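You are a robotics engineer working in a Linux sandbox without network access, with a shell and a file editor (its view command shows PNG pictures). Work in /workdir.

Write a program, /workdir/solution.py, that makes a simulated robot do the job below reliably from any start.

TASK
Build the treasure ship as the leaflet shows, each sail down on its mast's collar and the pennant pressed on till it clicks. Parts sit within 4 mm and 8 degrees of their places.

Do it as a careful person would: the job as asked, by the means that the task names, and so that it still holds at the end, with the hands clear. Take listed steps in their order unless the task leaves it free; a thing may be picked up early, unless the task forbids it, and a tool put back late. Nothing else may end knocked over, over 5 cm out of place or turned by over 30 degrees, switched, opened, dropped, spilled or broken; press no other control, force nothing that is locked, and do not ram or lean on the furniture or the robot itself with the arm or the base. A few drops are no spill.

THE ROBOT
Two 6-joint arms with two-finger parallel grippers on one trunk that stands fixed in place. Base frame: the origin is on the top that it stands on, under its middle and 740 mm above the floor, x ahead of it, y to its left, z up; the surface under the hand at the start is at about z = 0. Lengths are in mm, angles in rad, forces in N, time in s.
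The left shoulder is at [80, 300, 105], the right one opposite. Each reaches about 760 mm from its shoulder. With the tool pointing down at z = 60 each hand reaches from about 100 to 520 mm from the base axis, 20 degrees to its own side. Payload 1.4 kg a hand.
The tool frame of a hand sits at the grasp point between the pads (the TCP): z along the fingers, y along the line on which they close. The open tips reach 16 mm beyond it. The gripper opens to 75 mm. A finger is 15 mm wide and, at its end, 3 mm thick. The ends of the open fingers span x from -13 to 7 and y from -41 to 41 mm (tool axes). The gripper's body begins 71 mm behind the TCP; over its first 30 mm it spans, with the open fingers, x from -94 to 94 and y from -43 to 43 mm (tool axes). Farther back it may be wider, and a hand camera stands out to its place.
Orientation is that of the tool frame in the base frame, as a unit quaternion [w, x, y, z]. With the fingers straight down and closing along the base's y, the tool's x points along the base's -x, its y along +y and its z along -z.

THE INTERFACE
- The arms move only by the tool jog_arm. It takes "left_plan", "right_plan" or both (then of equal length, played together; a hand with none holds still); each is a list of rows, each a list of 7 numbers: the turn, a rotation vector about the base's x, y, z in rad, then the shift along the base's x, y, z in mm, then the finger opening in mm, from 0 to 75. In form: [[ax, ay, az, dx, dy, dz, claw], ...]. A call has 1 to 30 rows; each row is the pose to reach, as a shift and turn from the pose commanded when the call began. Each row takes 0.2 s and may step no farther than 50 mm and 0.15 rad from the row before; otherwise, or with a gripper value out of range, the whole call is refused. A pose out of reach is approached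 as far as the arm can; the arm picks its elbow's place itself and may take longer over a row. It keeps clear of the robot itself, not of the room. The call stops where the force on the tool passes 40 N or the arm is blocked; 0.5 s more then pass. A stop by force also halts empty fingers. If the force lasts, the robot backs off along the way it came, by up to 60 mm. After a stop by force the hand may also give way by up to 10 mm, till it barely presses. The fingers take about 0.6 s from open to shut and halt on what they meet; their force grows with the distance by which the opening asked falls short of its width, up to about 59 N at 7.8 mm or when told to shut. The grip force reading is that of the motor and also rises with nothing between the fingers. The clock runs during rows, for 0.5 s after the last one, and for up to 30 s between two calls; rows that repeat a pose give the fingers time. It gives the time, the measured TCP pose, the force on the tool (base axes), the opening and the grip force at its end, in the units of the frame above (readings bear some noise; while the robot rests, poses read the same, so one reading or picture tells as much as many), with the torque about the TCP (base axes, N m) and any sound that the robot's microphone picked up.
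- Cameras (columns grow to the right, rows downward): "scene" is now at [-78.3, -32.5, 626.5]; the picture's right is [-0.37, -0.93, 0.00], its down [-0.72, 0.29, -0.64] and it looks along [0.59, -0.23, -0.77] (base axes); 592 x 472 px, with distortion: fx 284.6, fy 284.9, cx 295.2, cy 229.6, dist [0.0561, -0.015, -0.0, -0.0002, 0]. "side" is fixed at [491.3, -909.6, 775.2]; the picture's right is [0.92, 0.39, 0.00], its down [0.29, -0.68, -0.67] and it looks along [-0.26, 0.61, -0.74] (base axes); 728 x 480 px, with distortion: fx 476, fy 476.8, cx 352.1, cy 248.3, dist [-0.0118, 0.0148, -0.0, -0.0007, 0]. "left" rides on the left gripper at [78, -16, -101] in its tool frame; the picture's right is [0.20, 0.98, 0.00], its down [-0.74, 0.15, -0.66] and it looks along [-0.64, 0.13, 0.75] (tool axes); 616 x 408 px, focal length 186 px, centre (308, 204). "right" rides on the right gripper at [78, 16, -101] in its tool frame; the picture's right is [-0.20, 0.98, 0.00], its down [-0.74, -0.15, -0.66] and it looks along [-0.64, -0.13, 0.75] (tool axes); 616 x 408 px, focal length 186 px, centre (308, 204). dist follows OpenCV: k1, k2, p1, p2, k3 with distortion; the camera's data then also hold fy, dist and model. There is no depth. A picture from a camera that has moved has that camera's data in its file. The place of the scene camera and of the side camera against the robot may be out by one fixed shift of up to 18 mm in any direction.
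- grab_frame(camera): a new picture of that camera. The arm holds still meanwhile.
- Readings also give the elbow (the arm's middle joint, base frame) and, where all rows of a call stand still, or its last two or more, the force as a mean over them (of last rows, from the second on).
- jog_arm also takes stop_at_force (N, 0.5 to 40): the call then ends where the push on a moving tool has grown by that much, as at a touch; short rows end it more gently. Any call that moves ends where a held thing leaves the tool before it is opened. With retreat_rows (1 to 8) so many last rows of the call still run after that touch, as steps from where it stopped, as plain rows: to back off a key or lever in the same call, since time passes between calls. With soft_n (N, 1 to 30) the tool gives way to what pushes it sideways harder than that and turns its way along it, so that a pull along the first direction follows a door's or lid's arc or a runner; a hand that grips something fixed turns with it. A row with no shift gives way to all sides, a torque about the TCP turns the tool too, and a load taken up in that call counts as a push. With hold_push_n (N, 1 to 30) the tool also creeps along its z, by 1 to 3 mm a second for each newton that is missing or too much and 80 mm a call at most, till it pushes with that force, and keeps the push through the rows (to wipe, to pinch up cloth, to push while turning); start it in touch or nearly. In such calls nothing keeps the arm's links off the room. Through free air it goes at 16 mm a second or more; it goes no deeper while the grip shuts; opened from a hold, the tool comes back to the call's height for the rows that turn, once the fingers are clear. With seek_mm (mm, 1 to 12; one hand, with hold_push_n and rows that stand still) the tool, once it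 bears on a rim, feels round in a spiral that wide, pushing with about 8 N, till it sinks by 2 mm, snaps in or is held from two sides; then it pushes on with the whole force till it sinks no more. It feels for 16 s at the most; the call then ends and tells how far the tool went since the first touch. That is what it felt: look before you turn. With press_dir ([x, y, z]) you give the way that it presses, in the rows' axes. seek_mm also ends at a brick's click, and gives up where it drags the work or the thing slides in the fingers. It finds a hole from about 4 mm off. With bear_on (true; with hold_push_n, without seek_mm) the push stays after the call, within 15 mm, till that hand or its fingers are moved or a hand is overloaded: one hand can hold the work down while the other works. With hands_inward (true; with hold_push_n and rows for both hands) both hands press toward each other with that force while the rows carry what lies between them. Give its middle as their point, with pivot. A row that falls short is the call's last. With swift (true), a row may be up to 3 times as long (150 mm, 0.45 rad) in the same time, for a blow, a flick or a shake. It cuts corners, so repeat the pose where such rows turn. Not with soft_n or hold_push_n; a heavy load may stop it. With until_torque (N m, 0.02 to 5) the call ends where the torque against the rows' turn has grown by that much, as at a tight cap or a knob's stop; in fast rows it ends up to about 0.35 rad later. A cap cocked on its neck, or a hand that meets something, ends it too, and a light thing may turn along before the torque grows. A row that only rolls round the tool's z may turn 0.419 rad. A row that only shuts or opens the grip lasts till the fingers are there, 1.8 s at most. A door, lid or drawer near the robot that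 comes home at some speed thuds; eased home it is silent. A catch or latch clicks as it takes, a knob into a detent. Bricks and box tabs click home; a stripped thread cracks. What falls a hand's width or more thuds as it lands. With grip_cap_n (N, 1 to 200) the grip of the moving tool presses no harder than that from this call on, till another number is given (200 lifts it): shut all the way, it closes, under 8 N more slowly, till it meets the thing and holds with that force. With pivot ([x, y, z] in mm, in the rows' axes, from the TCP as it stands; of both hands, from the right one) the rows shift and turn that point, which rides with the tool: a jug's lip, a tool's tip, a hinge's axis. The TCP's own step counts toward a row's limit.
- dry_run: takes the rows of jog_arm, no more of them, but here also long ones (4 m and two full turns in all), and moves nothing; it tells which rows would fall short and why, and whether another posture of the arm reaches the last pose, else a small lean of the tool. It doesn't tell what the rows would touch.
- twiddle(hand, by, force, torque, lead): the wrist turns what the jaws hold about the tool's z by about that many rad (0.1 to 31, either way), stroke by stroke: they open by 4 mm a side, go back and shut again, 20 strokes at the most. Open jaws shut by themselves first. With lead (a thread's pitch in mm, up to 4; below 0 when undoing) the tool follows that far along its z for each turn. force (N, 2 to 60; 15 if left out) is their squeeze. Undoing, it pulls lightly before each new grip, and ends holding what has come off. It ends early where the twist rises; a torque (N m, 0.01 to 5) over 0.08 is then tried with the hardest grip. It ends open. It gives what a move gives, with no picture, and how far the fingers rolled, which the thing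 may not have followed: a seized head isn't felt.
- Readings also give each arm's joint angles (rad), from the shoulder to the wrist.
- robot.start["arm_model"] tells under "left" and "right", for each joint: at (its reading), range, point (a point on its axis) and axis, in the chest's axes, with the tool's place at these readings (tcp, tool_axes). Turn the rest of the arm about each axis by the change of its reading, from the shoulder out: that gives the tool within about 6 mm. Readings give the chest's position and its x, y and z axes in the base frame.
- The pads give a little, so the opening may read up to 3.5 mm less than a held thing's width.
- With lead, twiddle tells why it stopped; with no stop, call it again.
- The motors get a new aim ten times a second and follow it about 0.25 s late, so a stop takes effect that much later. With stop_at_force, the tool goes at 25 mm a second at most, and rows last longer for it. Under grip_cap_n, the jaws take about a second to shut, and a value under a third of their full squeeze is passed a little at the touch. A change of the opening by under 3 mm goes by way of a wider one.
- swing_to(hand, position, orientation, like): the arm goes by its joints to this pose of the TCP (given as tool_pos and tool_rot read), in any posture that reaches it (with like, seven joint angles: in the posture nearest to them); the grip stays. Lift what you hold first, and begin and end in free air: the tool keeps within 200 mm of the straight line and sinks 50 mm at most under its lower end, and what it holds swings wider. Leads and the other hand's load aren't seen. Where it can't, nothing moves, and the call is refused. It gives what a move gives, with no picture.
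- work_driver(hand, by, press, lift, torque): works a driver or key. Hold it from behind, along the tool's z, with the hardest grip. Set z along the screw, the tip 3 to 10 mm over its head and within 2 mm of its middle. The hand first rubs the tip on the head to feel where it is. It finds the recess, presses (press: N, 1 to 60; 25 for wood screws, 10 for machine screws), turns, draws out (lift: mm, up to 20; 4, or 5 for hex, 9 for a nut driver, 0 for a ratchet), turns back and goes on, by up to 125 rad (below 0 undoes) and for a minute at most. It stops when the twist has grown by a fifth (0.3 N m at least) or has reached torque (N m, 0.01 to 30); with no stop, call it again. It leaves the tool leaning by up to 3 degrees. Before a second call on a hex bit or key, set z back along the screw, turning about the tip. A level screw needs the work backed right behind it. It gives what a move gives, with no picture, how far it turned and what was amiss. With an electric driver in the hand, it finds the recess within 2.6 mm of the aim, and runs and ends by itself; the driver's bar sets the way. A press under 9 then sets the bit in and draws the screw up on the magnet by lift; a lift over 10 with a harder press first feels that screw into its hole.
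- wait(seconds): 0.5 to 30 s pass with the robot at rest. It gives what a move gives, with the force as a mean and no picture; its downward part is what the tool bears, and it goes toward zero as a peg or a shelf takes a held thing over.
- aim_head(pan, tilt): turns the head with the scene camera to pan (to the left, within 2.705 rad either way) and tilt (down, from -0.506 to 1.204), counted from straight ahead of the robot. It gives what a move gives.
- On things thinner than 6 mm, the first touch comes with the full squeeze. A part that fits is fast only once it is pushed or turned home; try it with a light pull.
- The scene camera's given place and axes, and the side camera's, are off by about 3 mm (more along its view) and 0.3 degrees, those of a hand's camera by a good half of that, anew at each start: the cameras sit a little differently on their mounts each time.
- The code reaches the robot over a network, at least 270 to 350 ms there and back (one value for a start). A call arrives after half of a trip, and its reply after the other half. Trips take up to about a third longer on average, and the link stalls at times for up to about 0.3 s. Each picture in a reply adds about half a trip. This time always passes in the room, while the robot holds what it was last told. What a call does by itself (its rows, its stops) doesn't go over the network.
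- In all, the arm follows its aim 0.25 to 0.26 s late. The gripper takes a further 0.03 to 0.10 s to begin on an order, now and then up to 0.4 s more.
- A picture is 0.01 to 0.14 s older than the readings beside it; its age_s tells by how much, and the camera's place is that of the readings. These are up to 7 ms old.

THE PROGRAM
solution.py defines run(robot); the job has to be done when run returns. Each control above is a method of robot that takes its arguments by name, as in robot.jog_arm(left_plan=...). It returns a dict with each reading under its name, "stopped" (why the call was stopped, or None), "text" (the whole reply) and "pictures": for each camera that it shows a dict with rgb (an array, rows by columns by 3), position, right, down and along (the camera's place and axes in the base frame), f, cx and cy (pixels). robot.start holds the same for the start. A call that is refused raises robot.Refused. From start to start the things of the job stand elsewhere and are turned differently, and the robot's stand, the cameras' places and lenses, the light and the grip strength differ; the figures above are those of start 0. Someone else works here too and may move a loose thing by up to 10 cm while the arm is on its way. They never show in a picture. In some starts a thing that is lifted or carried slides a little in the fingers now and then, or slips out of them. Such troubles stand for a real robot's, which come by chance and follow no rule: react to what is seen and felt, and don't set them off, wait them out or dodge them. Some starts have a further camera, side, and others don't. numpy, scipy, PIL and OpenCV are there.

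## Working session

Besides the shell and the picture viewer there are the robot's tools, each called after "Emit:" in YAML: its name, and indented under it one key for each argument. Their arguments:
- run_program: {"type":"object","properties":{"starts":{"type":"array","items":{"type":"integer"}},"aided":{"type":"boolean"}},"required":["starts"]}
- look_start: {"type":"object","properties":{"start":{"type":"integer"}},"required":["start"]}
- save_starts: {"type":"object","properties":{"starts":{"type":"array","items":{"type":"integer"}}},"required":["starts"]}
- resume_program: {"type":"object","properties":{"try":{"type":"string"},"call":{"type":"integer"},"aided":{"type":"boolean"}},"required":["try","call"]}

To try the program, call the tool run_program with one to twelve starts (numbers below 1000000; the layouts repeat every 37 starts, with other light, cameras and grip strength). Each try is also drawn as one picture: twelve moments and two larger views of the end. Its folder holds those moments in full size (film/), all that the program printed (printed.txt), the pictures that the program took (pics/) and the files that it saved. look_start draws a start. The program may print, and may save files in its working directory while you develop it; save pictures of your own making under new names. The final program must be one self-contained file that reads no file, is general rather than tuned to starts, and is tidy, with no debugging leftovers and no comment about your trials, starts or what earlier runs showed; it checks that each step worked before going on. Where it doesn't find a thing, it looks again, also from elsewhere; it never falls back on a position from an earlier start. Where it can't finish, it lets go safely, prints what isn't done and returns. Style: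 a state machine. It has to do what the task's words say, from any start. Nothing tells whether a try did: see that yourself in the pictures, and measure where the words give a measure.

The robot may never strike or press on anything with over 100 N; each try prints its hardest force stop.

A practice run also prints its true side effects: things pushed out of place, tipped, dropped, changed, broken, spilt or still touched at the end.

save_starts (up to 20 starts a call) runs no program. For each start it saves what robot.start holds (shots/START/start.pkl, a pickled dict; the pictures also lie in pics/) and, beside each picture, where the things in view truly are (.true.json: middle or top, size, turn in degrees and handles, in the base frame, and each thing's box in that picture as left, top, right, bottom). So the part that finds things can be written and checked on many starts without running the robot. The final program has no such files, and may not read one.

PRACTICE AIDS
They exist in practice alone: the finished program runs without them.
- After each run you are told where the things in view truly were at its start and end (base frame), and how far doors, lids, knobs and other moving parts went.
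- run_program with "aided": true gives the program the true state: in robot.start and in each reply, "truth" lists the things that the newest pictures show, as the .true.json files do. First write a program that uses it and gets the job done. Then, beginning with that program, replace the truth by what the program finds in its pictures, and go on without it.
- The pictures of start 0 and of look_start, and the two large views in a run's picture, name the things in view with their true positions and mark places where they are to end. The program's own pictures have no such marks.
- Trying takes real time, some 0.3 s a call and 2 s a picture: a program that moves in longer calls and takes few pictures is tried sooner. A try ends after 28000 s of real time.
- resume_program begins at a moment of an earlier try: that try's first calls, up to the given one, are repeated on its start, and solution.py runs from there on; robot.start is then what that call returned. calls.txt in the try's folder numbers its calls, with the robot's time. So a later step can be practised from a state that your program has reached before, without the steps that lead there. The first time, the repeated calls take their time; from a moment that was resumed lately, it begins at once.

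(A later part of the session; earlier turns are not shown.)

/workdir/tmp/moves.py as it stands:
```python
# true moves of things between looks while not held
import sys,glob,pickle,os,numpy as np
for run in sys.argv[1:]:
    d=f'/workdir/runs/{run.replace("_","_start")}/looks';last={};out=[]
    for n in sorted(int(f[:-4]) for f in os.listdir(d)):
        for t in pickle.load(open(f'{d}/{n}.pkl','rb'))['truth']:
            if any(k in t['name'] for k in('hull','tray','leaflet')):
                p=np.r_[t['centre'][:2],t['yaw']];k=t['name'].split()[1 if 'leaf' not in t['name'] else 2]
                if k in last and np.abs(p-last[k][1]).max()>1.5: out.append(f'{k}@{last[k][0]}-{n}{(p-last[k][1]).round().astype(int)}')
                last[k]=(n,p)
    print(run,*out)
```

```bash
cd /workdir; grep -n "SETBACK\|=====" runs/021_start39/log.txt | cut -d: -f2- | cut -c1-170 | sed 's/  */ /g' | head -48; python tmp/moves.py 021_39
```

```text
132/496 ===== move barrel right cost 4.2 w 20 at [ 1.5 0. 32. ] [ 0. 0. -1.] pitch [0, 0] from [ 418. -117. -0.] LAST [ 312. -236. 30.] -107
157/550 ===== move barrel right cost 5.1 w 20 at [-6.3 0. 29.9] [ 0.5 0. -0.9] pitch [30, 30] from [257. 179. 8.] LAST [ 272. -235. 30.] -17
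186/620 ===== move chest left cost 11.4 w 40 at [-4. 0. 28.3] [ 0.3 0. -1. ] pitch [15, 15] from [253. 122. 8.] to [200. 9. 8.] -30
208/660 ===== move chest right cost 4.5 w 40 at [-1.5 0. 29. ] [ 0. 0. -1.] pitch [0, 0] from [199. 8. 8.] LAST [ 294. -167. 30.] 88
234/716 ===== move cabin left cost 5.3 w 52 at [ 6.3 0. 23.9] [-0.5 0. -0.9] pitch [31, 30] from [524. 86. 0.] LAST [ 296. -113. 40.] 88
254/759 SETBACK the rigging tray isn't seen where it should be
276/812 ===== move roof right cost 5.5 w 48 at [ 0. 4. 20.3] [ 0. -0.3 -1. ] pitch [15, 15] from [290. 43. 8.] LAST [ 297. -113. 61.] 88
307/880 ===== move rudder left cost 4.5 w 6.0 at [-10. 0. 55.3] [ 0.3 0. -1. ] pitch [14, 15] from [346. 126. 8.] LAST [297. -55. 6.] -92
440/1170 SETBACK the rudder doesn't go in
469/1233 ===== move rudder left cost 5.5 w 6.0 at [-14.1 0. 52. ] [ 0.7 0. -0.7] pitch [45, 44] from [347. 127. 8.] LAST [295. -54. 7.] -91
593/1494 SETBACK the rudder doesn't go in
676/1667 SETBACK the rudder doesn't go in
686/1688 ===== move rudder left cost 4.9 w 6.0 at [-14.1 0. 52. ] [ 0.7 0. -0.7] pitch [6, 44] from [375. 309. -10.] LAST [296. -68. 6.] -91
809/1953 SETBACK the rudder doesn't go in
821/1979 ===== move short mast right cost 4.3 w 8 at [ -3.9 0. 122.7] [ 0.3 0. -1. ] pitch [16, 16] from [ 367. -494. 0.] LAST [295. -97. 16.] 44
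933/2236 SETBACK the aft mast doesn't go in
949/2269 SETBACK the short mast isn't seen where it should be
962/2311 ===== move short mast right cost 4.8 w 8 at [ -4.3 0. 121.7] [ 0.5 0. -0.9] pitch [30, 30] from [ 313. -366. 0.] LAST [294. -97. 15.] 44
971/2338 SETBACK the short mast isn't seen where it should be
972/2338 ===== move short mast right cost 5.6 w 8 at [ 0.1 0. 125.1] [ 0.7 0. -0.7] pitch [43, 46] from [ 309. -386. 6.] LAST [294. -97. 15.] 104
1002/2407 ===== move tall mast right cost 5.0 w 10 at [ -4.3 0. 163.7] [ 0.5 0. -0.9] pitch [33, 30] from [ 345. -435. 0.] LAST [ 290. -223. 14.] 14
1004/2414 SETBACK the tall mast has moved
1004/2414 ===== move tall mast right cost 5.1 w 10 at [ -4.3 0. 163.7] [ 0.5 0. -0.9] pitch [36, 30] from [ 355. -466. -2.] LAST [ 290. -223. 14.] 14
1006/2419 SETBACK the tall mast has moved
1006/2419 ===== move tall mast right cost 5.0 w 10 at [ -4.3 0. 163.7] [ 0.5 0. -0.9] pitch [31, 30] from [ 353. -448. -2.] LAST [ 291. -222. 14.] 14
1011/2430 SETBACK the tall mast isn't seen where it should be
1012/2430 ===== move tall mast right cost 4.9 w 10 at [ 4.3 0. 163.7] [-0.5 0. -0.9] pitch [29, 30] from [ 338. -453. 3.] LAST [ 290. -222. 14.] -166
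1051/2506 ===== move short mast right cost 14.3 w 8 at [ -3.7 0. 118.4] [ 1. 0. -0.3] pitch [47, 75] from [ 182. -585. 18.] to [ 209. -584. 8.] -90
1084/2572 SETBACK the short mast isn't seen where it should be
1095/2602 ===== move short mast right cost 11.4 w 8 at [ 13.3 0. 106.6] [-0.9 0. -0.5] pitch [33, 60] from [ 212. -584. 21.] LAST [ 289. -296. 13.] -136
1122/2658 ===== move small sail left cost 4.1 w 3.0 at [-37.4 9. 50.2] [ 0.7 0. -0.7] pitch [45, 45] from [ 158. -233. -0.] LAST [294. -96. 81.] -91
1158/2742 ===== move small sail right cost 10.7 w 3.0 at [-29.8 9. 53.3] [ 0. 0. -1.] pitch [0, 0] from [ 53. -475. 1.] to [ 259. -497. 8.] 30
1184/2801 ===== move small sail right cost 5.1 w 3.0 at [-37.2 9. 51.3] [ 0.5 0. -0.9] pitch [30, 30] from [ 261. -496. 8.] LAST [ 291. -296. 80.] -11
1219/2886 SETBACK the left hand can't get there
1223/2899 SETBACK the left hand can't get there
1227/2912 SETBACK the left hand can't get there
1231/2925 SETBACK the left hand can't get there
1235/2939 SETBACK the left hand can't get there
1239/2952 SETBACK the left hand can't get there
1243/2965 SETBACK the left hand can't get there
1247/2977 SETBACK the left hand can't get there
1247/2977 ===== move large sail right cost 12.1 w 3.0 at [-55.1 10. 71. ] [ 0. 0. -1.] pitch [0, 0] from [ 315. -435. 9.] to [ 259. -497. 8.] -60
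1249/2986 SETBACK the large sail isn't seen where it should be
1259/3009 ===== move large sail right cost 7.7 w 3.0 at [-60.6 10. 41.9] [ 0.7 0. -0.7] pitch [46, 44] from [ 259. -476. 11.] LAST [ 293. -222. 98.] 9
1318/3142 ===== move pennant right cost 18.9 w 16 at [ 4. 0. 24.3] [-0.3 0. -1. ] pitch [14, 15] from [ 336. -472. 8.] to [220. 36. 8.] -90
1321/3165 SETBACK the pennant isn't seen where it should be
1330/3196 ===== move pennant right cost 19.1 w 16 at [ 1.4 0.4 25. ] [ 0. 0. -1.] pitch [0, 0] from [ 281. -511. 8.] to [220. 36. 8.] -90
1357/3267 ===== move pennant right cost 11.6 w 16 at [ 9.1 -9.1 20.8] [-0.5 0.5 -0.7] pitch [45, 44] from [219. 41. 8.] LAST [ 295. -218. 204.] -91
021_39 hull@46-48[-11  27  -4] rigging@46-48[-32  72   8] cargo@46-48[0 5 0] rigging@66-68[15 -4  5] hull@497-503[  1 -11  -1] rigging@481-596[ -1 -11  -1] hull@710-716[ 0 -3  0] hull@744-749[ 1 -2  0] hull@749-754[-2  5  1] hull@756-758[-1  3  0] hull@758-763[ 0 -9 -1] rigging@698-812[ 0 -6 -1]
```

```bash
cd /workdir; W=210 ./lg 021_39 0 132 | head -75
```

```text
0/0 STATE survey None
1/0 fingers left 0.97 [-1.7 0.9 -0.7]
3/3 fingers left 0.98 [-1.8 0.9 -0.9]
4/3 fingers right 0.95 [-1. 0.3 1.8]
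6/6 fingers right 0.98 [-1. 0.2 2. ]
8/9 table [ -20. -876. 692. 400.]
11/14 look s | cargo 0.78 | leaflet 0.74 | hull 0.68 e-6.2,-1.4,-0.0 y-0 t0/0 z0
13/25 look s
15/29 look s
18/36 look s | rig 0.60 
21/46 look l | hull 0.87 e-2.9,-1.5,-0.0 y-0 t0/0 z0 | cargo 0.89 
24/56 look r | hull 0.83 e3.3,6.1,-0.0 y-0 t0/0 z0 | rig 0.32 
27/68 look l | cargo 0.90 
29/78 look l | cargo 0.85 
29/78 found barrel 0.8 2 e0.6,2.8,0.0 y0 t0/0 z8
29/78 found rudder 0.78 2 e0.5,2.9,0.2 y0 t1/1 z7
29/78 found roof 0.67 2 e1.5,2.9,-0.0 y0 t0/0 z8
29/78 found chest 0.56 2 e1.5,2.0,-0.5 y0 t0/0 z8
32/91 look r | rig 0.79 
35/106 look l | hull 0.83 e2.3,2.7,-0.0 y-0 t0/0 z0 | cargo 0.91 
37/116 look l | cargo 0.81 
37/116 found barrel 0.84 2 e1.8,3.3,-0.0 y0 t0/0 z0
39/123 look l | cargo 0.94 
39/123 found cabin 0.87 2 e0.5,4.2,0.0 y1 t1/0 z0
42/135 look r | hull 0.85 e1.5,3.2,-0.0 y-0 t0/0 z0 | rig 0.65 
44/142 look r | rig 0.37 
44/142 found pennant 0.63 2 e-0.0,2.8,-0.8 y0 t1/0 z8
44/142 found large sail 0.5 2 e1.4,3.8,1.2 y0 t0/0 z8
46/155 look r | hull 0.83 e1.2,3.1,-0.0 y-0 t0/0 z0 | rig 0.69 | pennant 0.93 e3.1,3.6,0.1 y0 t1/0 z8
48/160 look r | hull 0.06 e12.2,-23.9,-0.0 y4 t0/1 z0 | large sail nan e40.1,-67.8,-1.2 y-7 t0/1 z9
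51/170 look r | rig 0.06 
54/182 look r | rig 0.09 
57/194 look l | hull 0.54 e12.5,-23.8,-0.0 y4 t0/0 z0 | cargo 0.57* 
60/204 look r | hull 0.36 e12.5,-23.8,-0.0 y4 t0/0 z0 | rig 0.07 
62/212 look r | rig 0.10** 
64/220 look r | rig 0.19 
66/227 look r | rig 0.02** 
68/233 look r | hull 0.15* e12.5,-23.8,-0.0 y4 t0/0 z0
70/240 look r | hull 0.30 e12.5,-23.8,-0.0 y4 t0/0 z0 | rig 0.24** 
70/240 found tall mast 0.73 2 e5.2,1.3,-8.1 y0 t2/0 z8
70/240 found short mast 0.41 2 e4.8,2.1,-8.0 y0 t2/1 z8
72/249 look r | hull 0.70** e3.9,-0.9,-0.0 y1 t0/0 z0
72/249 found small sail 0.71 2 e3.0,0.1,-0.0 y1 t0/0 z0
75/262 look r | rig 0.14 
78/273 look l
81/283 look r | rig 0.09 
83/287 look r | rig 0.10 
83/287 found small sail 0.49 2 e14.3,12.3,-0.3 y-1 t4/0 z0
85/292 look r | rig 0.10 | small sail 0.78* e7.6,9.1,0.7 y0 t0/0 z0
88/302 look l | cargo 0.91 
91/316 look r | rig 0.04 
93/326 look r | hull 0.91 e4.1,1.5,-0.0 y0 t0/0 z0 | cargo 0.94 
95/336 look r | hull 0.85 e3.8,1.5,-0.0 y0 t0/0 z0
98/351 look l | cargo 0.85 
101/365 look r | rig 0.05 
104/378 look r | hull 0.82 e3.6,2.3,-0.0 y0 t0/0 z0 | rig 0.08 
106/389 look r | hull 0.85 e3.4,2.6,-0.0 y0 t0/0 z0 | rig 0.12** 
108/398 look r | hull 0.84 e3.5,2.5,-0.0 y0 t0/0 z0
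110/406 look r | hull 0.89 e3.5,2.6,-0.0 y0 t0/0 z0 | rig 0.05 
113/420 look r | hull 0.77 e3.5,2.6,-0.0 y0 t0/0 z0 | cargo 0.85 
115/427 look r | hull 0.89 e3.3,2.7,-0.0 y0 t0/0 z0
117/435 look r | cargo 0.92 
119/441 look r | hull 0.82 e3.4,2.7,-0.0 y0 t0/0 z0 | cargo 0.87 
121/450 look r | hull 0.86 e3.5,2.6,-0.0 y0 t0/0 z0 | cargo 0.90 
123/458 look r | hull 0.83 e3.5,2.7,-0.0 y0 t0/0 z0 | rig 0.03** 
126/472 look r | rig 0.17 
128/479 look r | rig 0.12 
130/487 look r | cargo 0.92 
132/496 look r | hull 0.72 e3.4,2.8,-0.0 y0 t0/0 z0 | rig 0.17 
132/496 found short mast 0.34 5 e2.1,4.1,-8.0 y0 t2/3 z8
132/496 STATE choose None
132/496 STATE gather None
132/496 STATE choose fore mast
132/496 STATE gather fore mast
132/496 STATE choose fore sail
```

```bash
cd /workdir/dev; FULL=1 python lk.py 021_39 44 46 48 50 66 68; sed -n '46,49p;66,68p' ../runs/021_start39/calls.txt | cut -c1-200
```

```text
46 155.4 s grab_frame
47 159.9 s jog_arm
48 160.2 s grab_frame
49 167.6 s jog_arm
66 226.9 s grab_frame
67 232.6 s jog_arm
68 232.9 s grab_frameTraceback (most recent call last):
  File "/workdir/dev/lk.py", line 9, in <module>
    d,v=load(run,n);it=[(KINDS[k].shape,p) for k,p,q in d['things']]
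        ~~~~^^^^^^^
  File "/workdir/dev/lk.py", line 4, in load
    d=pickle.load(open(glob.glob(f'/workdir/runs/{run}/looks/{n}.pkl')[0],'rb'));d['pic']['rgb']=cv2.imdecode(d['pic']['rgb'],1);v=View(d['pic']);v.pose=d['pose'];return d,v
                       ~~~~~~~~~~~~~~~~~~~~~~~~~~~~~~~~~~~~~~~~~~~~~~~^^^
IndexError: list index out of range
```

View /workdir/tmp/a.png

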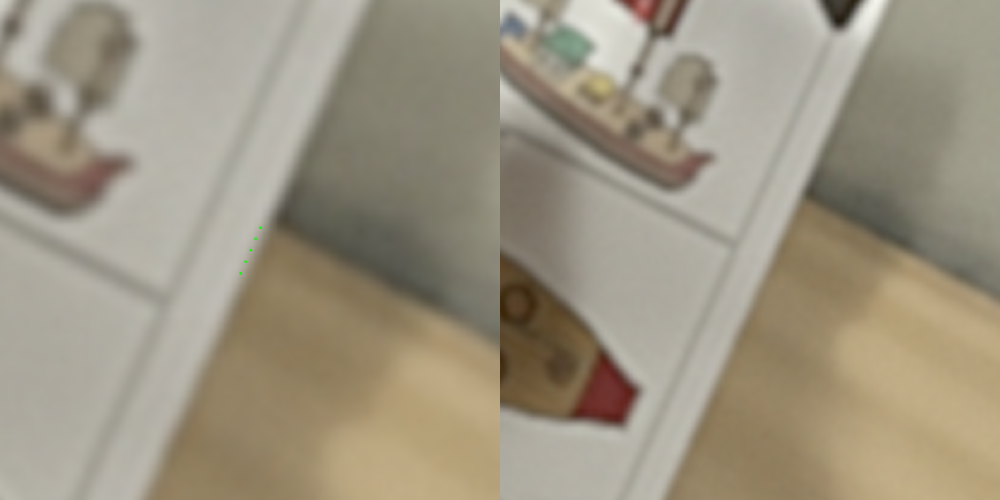

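```bash
cd /workdir/dev; FULL=1 python lk.py 021_39 18 44 46 48 66 68
```

```text
(no output)
```

View /workdir/tmp/a.png

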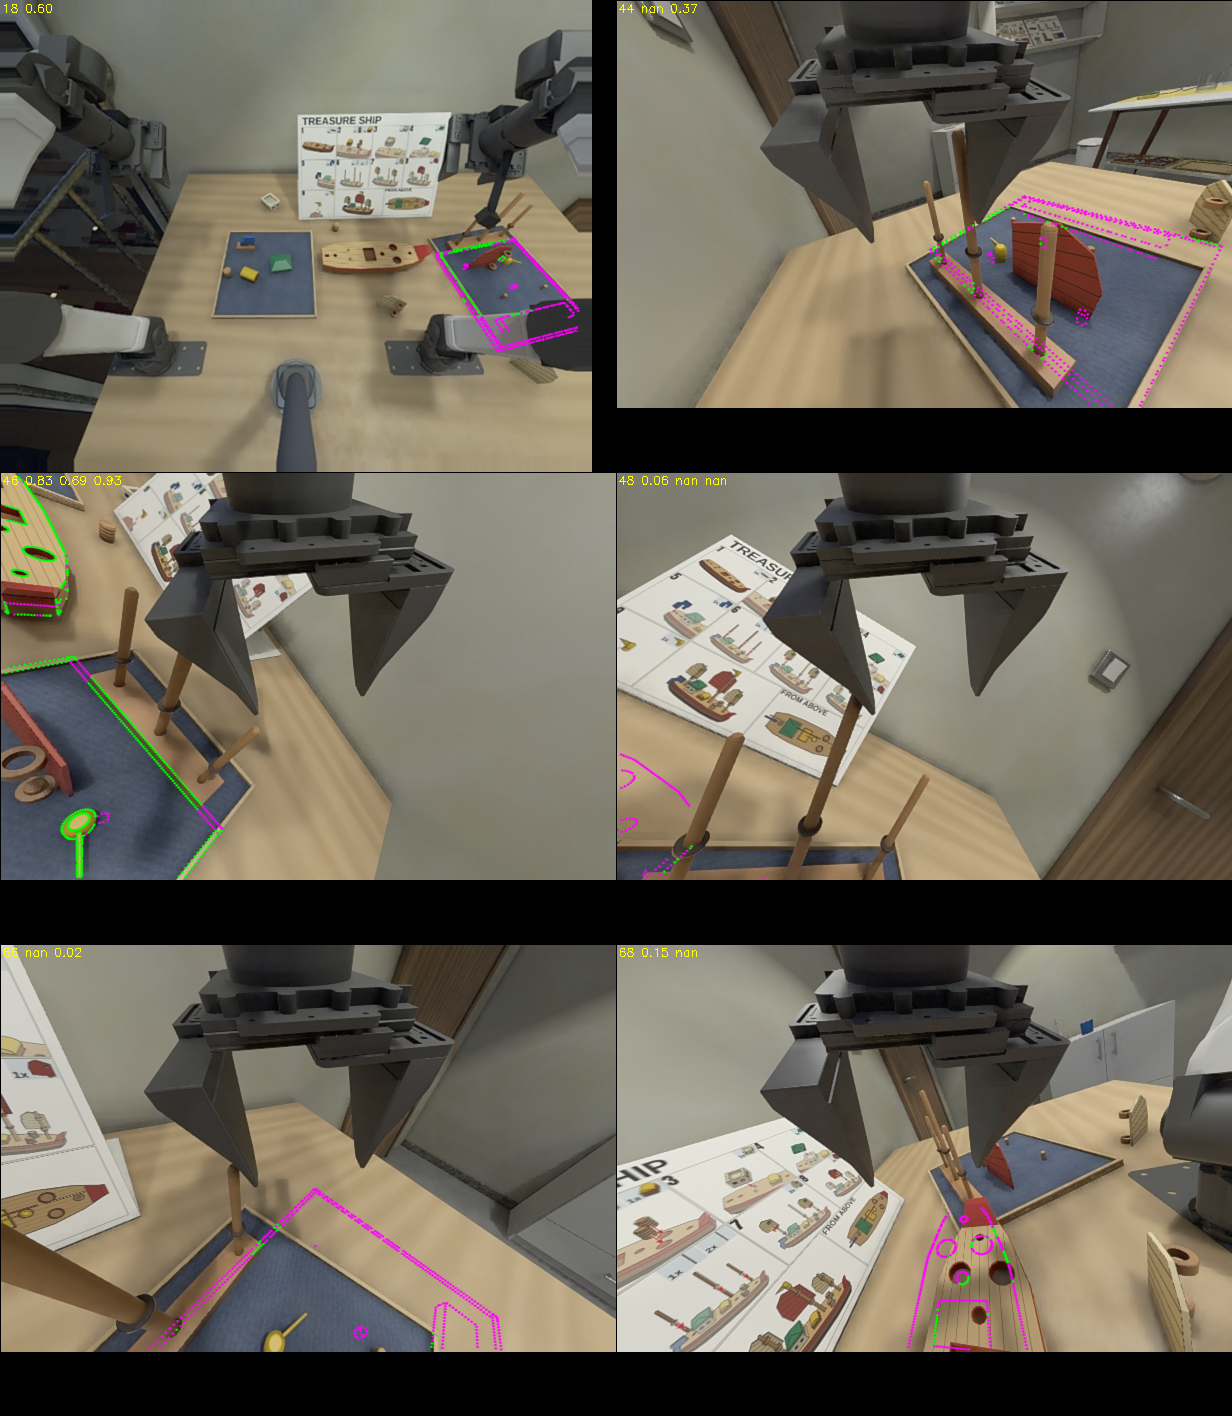

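```bash
cd /workdir; for k in rig cargo hull leaflet; do echo $k $(grep -h "look s" runs/0{17,18,19,21}_start*/log.txt | grep -o "| $k [0-9.]*" | awk '{print $3}' | sort | tr '\n' ' '); done; cat src/52_spotting.py; cat dev/lk.py
```

```text
rig
cargo
hull 0.62 0.63 0.64 0.64 0.65 0.65 0.66 0.67 0.67 0.68 0.68 0.69 0.70 0.71 0.72 0.73 0.73 0.74 0.74 0.74 0.75 0.76 0.77 0.78 0.78 0.79 0.79 0.80 0.80 0.81 0.82 0.83
leaflet 0.57 0.66 0.69 0.71 0.71 0.72 0.73 0.74 0.74 0.74 0.74 0.75 0.75 0.76 0.76 0.77 0.77 0.77 0.80 0.80 0.82 0.83 0.83 0.83 0.83 0.83 0.84 0.85 0.86 0.86 0.87 0.88
# --------------------------------------------------------------------------
# Spotting: where in a picture a thing of some kind may be.
# --------------------------------------------------------------------------


def table_bounds(view):
    """The corners of the table's top: as far as the colour before the robot goes on."""
    places = np.moveaxis(np.mgrid[100:1000:8, -1100:1100:8, :1][..., 0], 0, -1).astype(float)
    shown = view.shows(places.reshape(-1, 3)).reshape(places.shape[:2])
    rgb = view.sample(view.project(places)[0])
    near, inner = places[:, 0, 0] < 600, np.abs(places[0, :, 1]) < 300
    usual = np.median(rgb[shown & inner & (places[..., 0] < 200)], 0)
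    alike = (norm(hue_of(rgb) - hue_of(usual)) < 0.13) & (np.abs(np.log((rgb.sum(-1) + 1) / usual.sum())) < 0.6) & shown
    wide = places[0, alike[near].sum(0) > 0.3 * shown[near].sum(0) + 2, 1]
    across = (places[0, :, 1] > wide.min(initial=-400)) & (places[0, :, 1] < wide.max(initial=400))
    deep = places[alike[:, across].sum(1) > 0.3 * shown[:, across].sum(1) + 2, 0, 0]
    return np.array([(-20, wide.min(initial=-400)), (deep.max(initial=600), wide.max(initial=400))])


def table_places(bounds, pitch):
    """A grid over the part of the table that the arms reach."""
    (near, right), (far, left) = bounds
    places = np.mgrid[near:far - 25:pitch, right + 25:left - 25:pitch, :1].reshape(3, -1).T.astype(float)
    return places[np.min([norm(places - arm_base(side)) for side in SIDES], 0) < 680]


class EdgeMaps:
    """A view's edge strength in several directions. What known things cover counts as undecided."""

    DIRECTIONS, UNDECIDED, POINTS, TILE = 8, 0.25, 40, 70.0

    def __init__(self, view, screens):
        self.view, self.open = view, view.clear.copy()
        for shape, pose in screens:
            view.blot(self.open, [solid for solid in shape.solids if solid.paints[0] != "felt"], pose)
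        self.open[[0, -1]] = self.open[:, [0, -1]] = 0
        self.open = cv2.erode(self.open, np.ones((3, 3))) > 0.99
        slopes = [cv2.Sobel(view.rgb, cv2.CV_32F, *order, scale=1 / 8) for order in ((1, 0), (0, 1))]
        angles = np.arange(self.DIRECTIONS) * math.pi / self.DIRECTIONS
        change = np.array([slopes[0] * math.sin(angle) - slopes[1] * math.cos(angle) for angle in angles])
        power = (change.mean(-1) ** 2 + 2.5 * change.var(-1)) / (1.6 + 0.035 * view.rgb.mean(-1)) ** 2
        strength = power / (1 + power) * (power / (power.max(0) + 1e-6)) ** 2
        self.maps = np.where(self.open, [cv2.dilate(layer, np.ones((3, 3))) for layer in strength], np.float32(self.UNDECIDED))
        self.paints = np.array([np.where(self.open, likeness(view.rgb, np.array(paint)), self.UNDECIDED) for paint in PAINT.values()], np.float32)

    def read(self, maps, layers, places, points):
        """The mean over points, each in its layer of the maps, when they are shifted to each of the places."""
        view = self.view
        local = (apply(inverse(view.pose), places).T.astype(np.float32)[:, :, None]
                 + (points @ view.pose[:3, :3]).T.astype(np.float32)[:, None])
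        scale = view.focal / np.maximum(local[2], 1)
        column, row = (np.clip(local[i] * scale + float(view.centre[i] + 0.5), 0, view.size[i] - 1).astype(int) for i in (0, 1))
        return maps.ravel()[(layers * view.size[1] + row) * view.size[0] + column].mean(1)

    def scores(self, shape, pose, places):
        """How well a shape, posed so at the origin, fits at each of some places that lie close together."""
        middle = places.mean(0)
        eye = apply(inverse(pose), self.view.eye - middle)
        index, points, kinds = shape.edges_seen_from(eye)[:3]
        points, directions = apply(pose, points), shape.directions[index] @ pose[:3, :3].T
        tangents = self.view.project(points + middle + directions)[0] - self.view.project(points + middle)[0]
        layers = np.round(np.arctan2(tangents[:, 1], tangents[:, 0]) / math.pi * self.DIRECTIONS).astype(int) % self.DIRECTIONS
        edge = evenly(norm(tangents) * (shape.lengths * shape.importance)[index] * EDGE_WEIGHTS[kinds] ** 2, self.POINTS)
        skin = evenly(np.maximum((shape.skin_normals * unit(eye - shape.skin)).sum(1), 0), self.POINTS // 2)
        return (self.read(self.maps, layers[edge], places, points[edge])
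                * (0.3 + 0.7 * self.read(self.paints, shape.skin_paints[skin], places, apply(pose, shape.skin[skin]))))

    def spot(self, kind, rests, places, count, alike):
        """The likeliest poses of a kind that rests on one of the places; at most so many alike in place."""
        shape, found = kind.shape, []
        main_paint = self.paints[np.bincount(shape.skin_paints[shape.skin_normals[:, 2] > -0.5]).argmax()]
        painted = cv2.dilate(cv2.blur(main_paint, (3, 3)), np.ones((11, 11)))[None]
        painted[:, [0, -1]] = painted[:, :, [0, -1]] = 0
        turns = math.ceil(np.clip(shape.radius / 2.2, 18, 60) / kind.folds) if kind.folds < Kind.ROUND else 1
        for rest in rests:
            likely = places[self.read(painted, 0, places, apply(rest, shape.middle)[None]) > 0.35]
            tiles = np.unique(np.round(likely[:, :2] / max(self.TILE, shape.radius)) @ (1, 1000), return_inverse=True)[1]
            yaws = np.arange(turns) / turns / kind.folds if lean(rest) < 0.1 else np.arange(0, 1, min(1 / 20, 1.2 / shape.radius))
            for tile, pose in itertools.product(range(tiles.max(initial=-1) + 1), turn(2, 2 * math.pi * yaws) @ rest):
                near = likely[tiles == tile]
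                scores = self.scores(shape, pose, near)
                found.append((scores.max(), shift(near[scores.argmax()]) @ pose))
        chosen = []
        for score, pose in sorted(found, key=lambda item: -item[0])[:200]:
            rivals = sum(norm(apply(pose, shape.middle) - apply(other, shape.middle)) < 0.7 * shape.radius for other in chosen)
            if score > 0.2 and rivals < alike and len(chosen) < count:
                chosen.append(pose)
        return chosen


def evenly(weights, count):
    """So many indices, spread in proportion to the weights."""
    return np.searchsorted(np.cumsum(weights), (np.arange(count) + 0.5) / count * weights.sum())
# usage: lk.py run n1 n2 ...  (env FULL=1 whole picture, SZ size)
from models import *
def load(run,n):
    d=pickle.load(open(glob.glob(f'/workdir/runs/{run}/looks/{n}.pkl')[0],'rb'));d['pic']['rgb']=cv2.imdecode(d['pic']['rgb'],1);v=View(d['pic']);v.pose=d['pose'];return d,v
if __name__=='__main__':
    ims=[];run=None
    for n in sys.argv[1:]:
        if '_' in n: run=n.replace('_','_start');continue
        d,v=load(run,n);it=[(KINDS[k].shape,p) for k,p,q in d['things']]
        scr=it+[(KINDS[k].shape,p) for k,p in d['all'] if not any(np.allclose(p,b) for a,b in it)]+([(gripper_shape(round(d['width'])),d['tool'])] if d['tool'] is not None else [])
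        small=[i for i in it if i[0].radius<120] or it
        if os.environ.get('FULL') or not it: kw=dict(k=float(os.environ.get('FULL',1)),pad=0,box=[(0,0),v.size])
        else: kw=dict(size=int(os.environ.get('SZ',330)),pad=int(os.environ.get('PAD',30)),box=np.clip(np.vstack([v.project(apply(p,s.corners))[0] for s,p in small]),0,v.size))
        ims.append(overlay(v,[] if os.environ.get('RAW') else it,text=n+' '+' '.join('%.2f'%t[2] for t in d['things']),screens=scr,flip=d['tool'] is not None,**kw))
    grid(ims,min(len(ims),int(os.environ.get('COLS',2 if os.environ.get('FULL') else 4))))grep: runs/018_start*/log.txt: No such file or directory
grep: runs/018_start*/log.txt: No such file or directory
grep: runs/018_start*/log.txt: No such file or directory
grep: runs/018_start*/log.txt: No such file or directory
```

```bash
cd /workdir; for k in "rigging tray" "cargo tray"; do echo $k $(grep -h "look s" runs/0{17,19,21}_start*/log.txt | grep -o "| $k [0-9.]*" | awk '{print $4}' | sort | tr '\n' ' '); done; grep -c "look s" runs/021_start*/log.txt | tr '\n' ' '; cd dev; FULL=1 python lk.py 021_39 11 13 15 021_66 11
```

```text
rigging tray 0.55 0.58 0.59 0.60 0.60 0.61 0.62 0.62 0.63 0.63 0.64 0.65 0.68 0.69 0.69 0.69 0.70 0.70 0.70 0.70 0.70 0.71 0.72 0.73 0.73 0.73 0.74 0.77 0.77 0.77 0.78
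cargo tray 0.61 0.63 0.63 0.65 0.65 0.66 0.66 0.67 0.67 0.68 0.68 0.68 0.68 0.69 0.72 0.76 0.76 0.76 0.76 0.76 0.77 0.77 0.77 0.78 0.78 0.78 0.79 0.79 0.80 0.80 0.80 0.81
runs/021_start39/log.txt:4 runs/021_start41/log.txt:1 runs/021_start45/log.txt:1 runs/021_start47/log.txt:1 runs/021_start53/log.txt:1 runs/021_start55/log.txt:2 runs/021_start58/log.txt:1 runs/021_start65/log.txt:1 runs/021_start66/log.txt:2 runs/021_start67/log.txt:2 runs/021_start71/log.txt:2 runs/021_start73/log.txt:1 Traceback (most recent call last):
  File "/workdir/dev/lk.py", line 9, in <module>
    d,v=load(run,n);it=[(KINDS[k].shape,p) for k,p,q in d['things']]
        ~~~~^^^^^^^
  File "/workdir/dev/lk.py", line 4, in load
    d=pickle.load(open(glob.glob(f'/workdir/runs/{run}/looks/{n}.pkl')[0],'rb'));d['pic']['rgb']=cv2.imdecode(d['pic']['rgb'],1);v=View(d['pic']);v.pose=d['pose'];return d,v
                       ~~~~~~~~~~~~~~~~~~~~~~~~~~~~~~~~~~~~~~~~~~~~~~~^^^
IndexError: list index out of range
```

View /workdir/tmp/a.png

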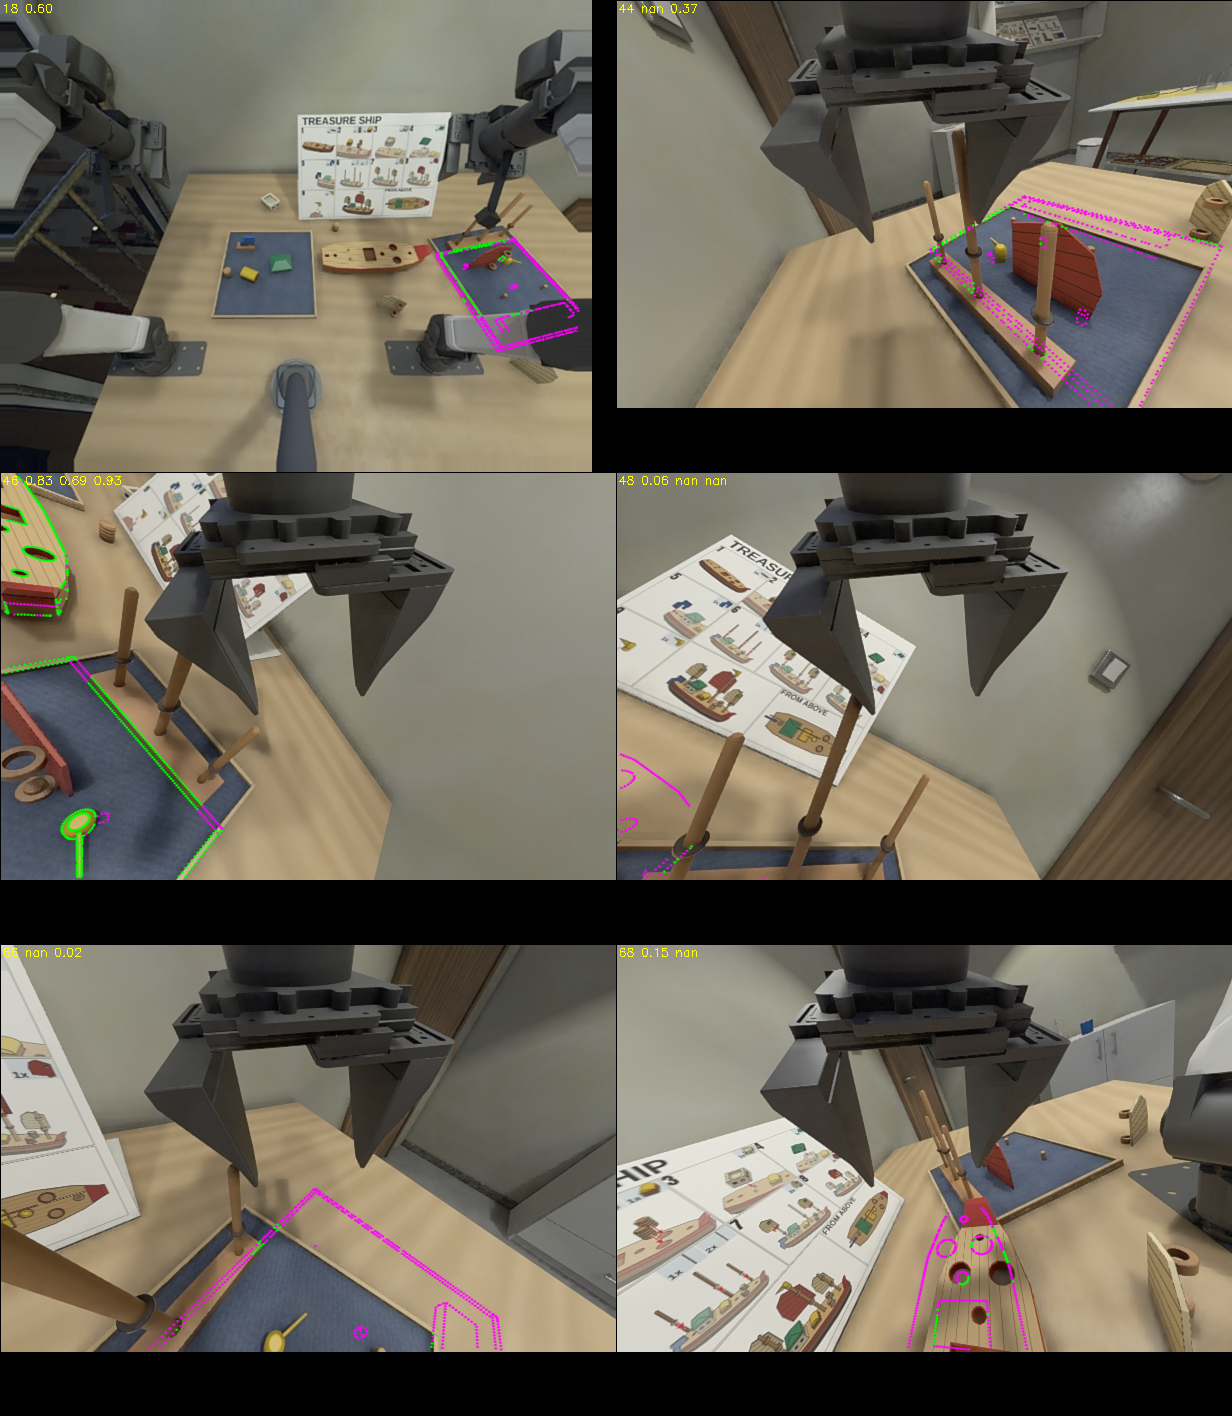

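```bash
cd /workdir; sed -i "s|^    ims=\[\];run=None|    ims=[];run=None;os.system('rm -f /workdir/tmp/a.png')|" dev/lk.py; cat tmp/moves.py; python tmp/moves.py $(ls -d runs/0{17,19,21}_start* | sed 's/runs.//; s/_start/_/' | grep -v 021_39) | cut -c1-170 | awk 'NF>1'
```

```text
# true moves of things between looks while not held
import sys,glob,pickle,os,numpy as np
for run in sys.argv[1:]:
    d=f'/workdir/runs/{run.replace("_","_start")}/looks';last={};out=[]
    for n in sorted(int(f[:-4]) for f in os.listdir(d)):
        for t in pickle.load(open(f'{d}/{n}.pkl','rb'))['truth']:
            if any(k in t['name'] for k in('hull','tray','leaflet')):
                p=np.r_[t['centre'][:2],t['yaw']];k=t['name'].split()[1 if 'leaf' not in t['name'] else 2]
                if k in last and np.abs(p-last[k][1]).max()>1.5: out.append(f'{k}@{last[k][0]}-{n}{(p-last[k][1]).round().astype(int)}')
                last[k]=(n,p)
    print(run,*out)
017_2 hull@403-406[ 0 -2  0]
017_21 hull@67-69[-71  57  -3] cargo@274-276[-2 -1  0] cargo@276-278[7 7 0] hull@278-280[ -47 -148   21] cargo@278-280[ -84 -170   -3] cargo@282-284[13 14  4] rigging@278
017_32 rigging@518-520[-1  2  0]
017_8 rigging@708-712[ 2  1 -1] rigging@720-724[ 4 -2  0]
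019_39 rigging@38-40[-31  15   2] rigging@40-42[-159  -12    8] rigging@42-44[-35   6   3] rigging@155-160[-5 -3 -1] rigging@178-180[8 5 0] rigging@188-190[16 -8  1] rigg
019_66 cargo@400-402[-10  24 -18] cargo@402-404[-4 -4 -1]
021_71 hull@227-233[-5  0  0]
```

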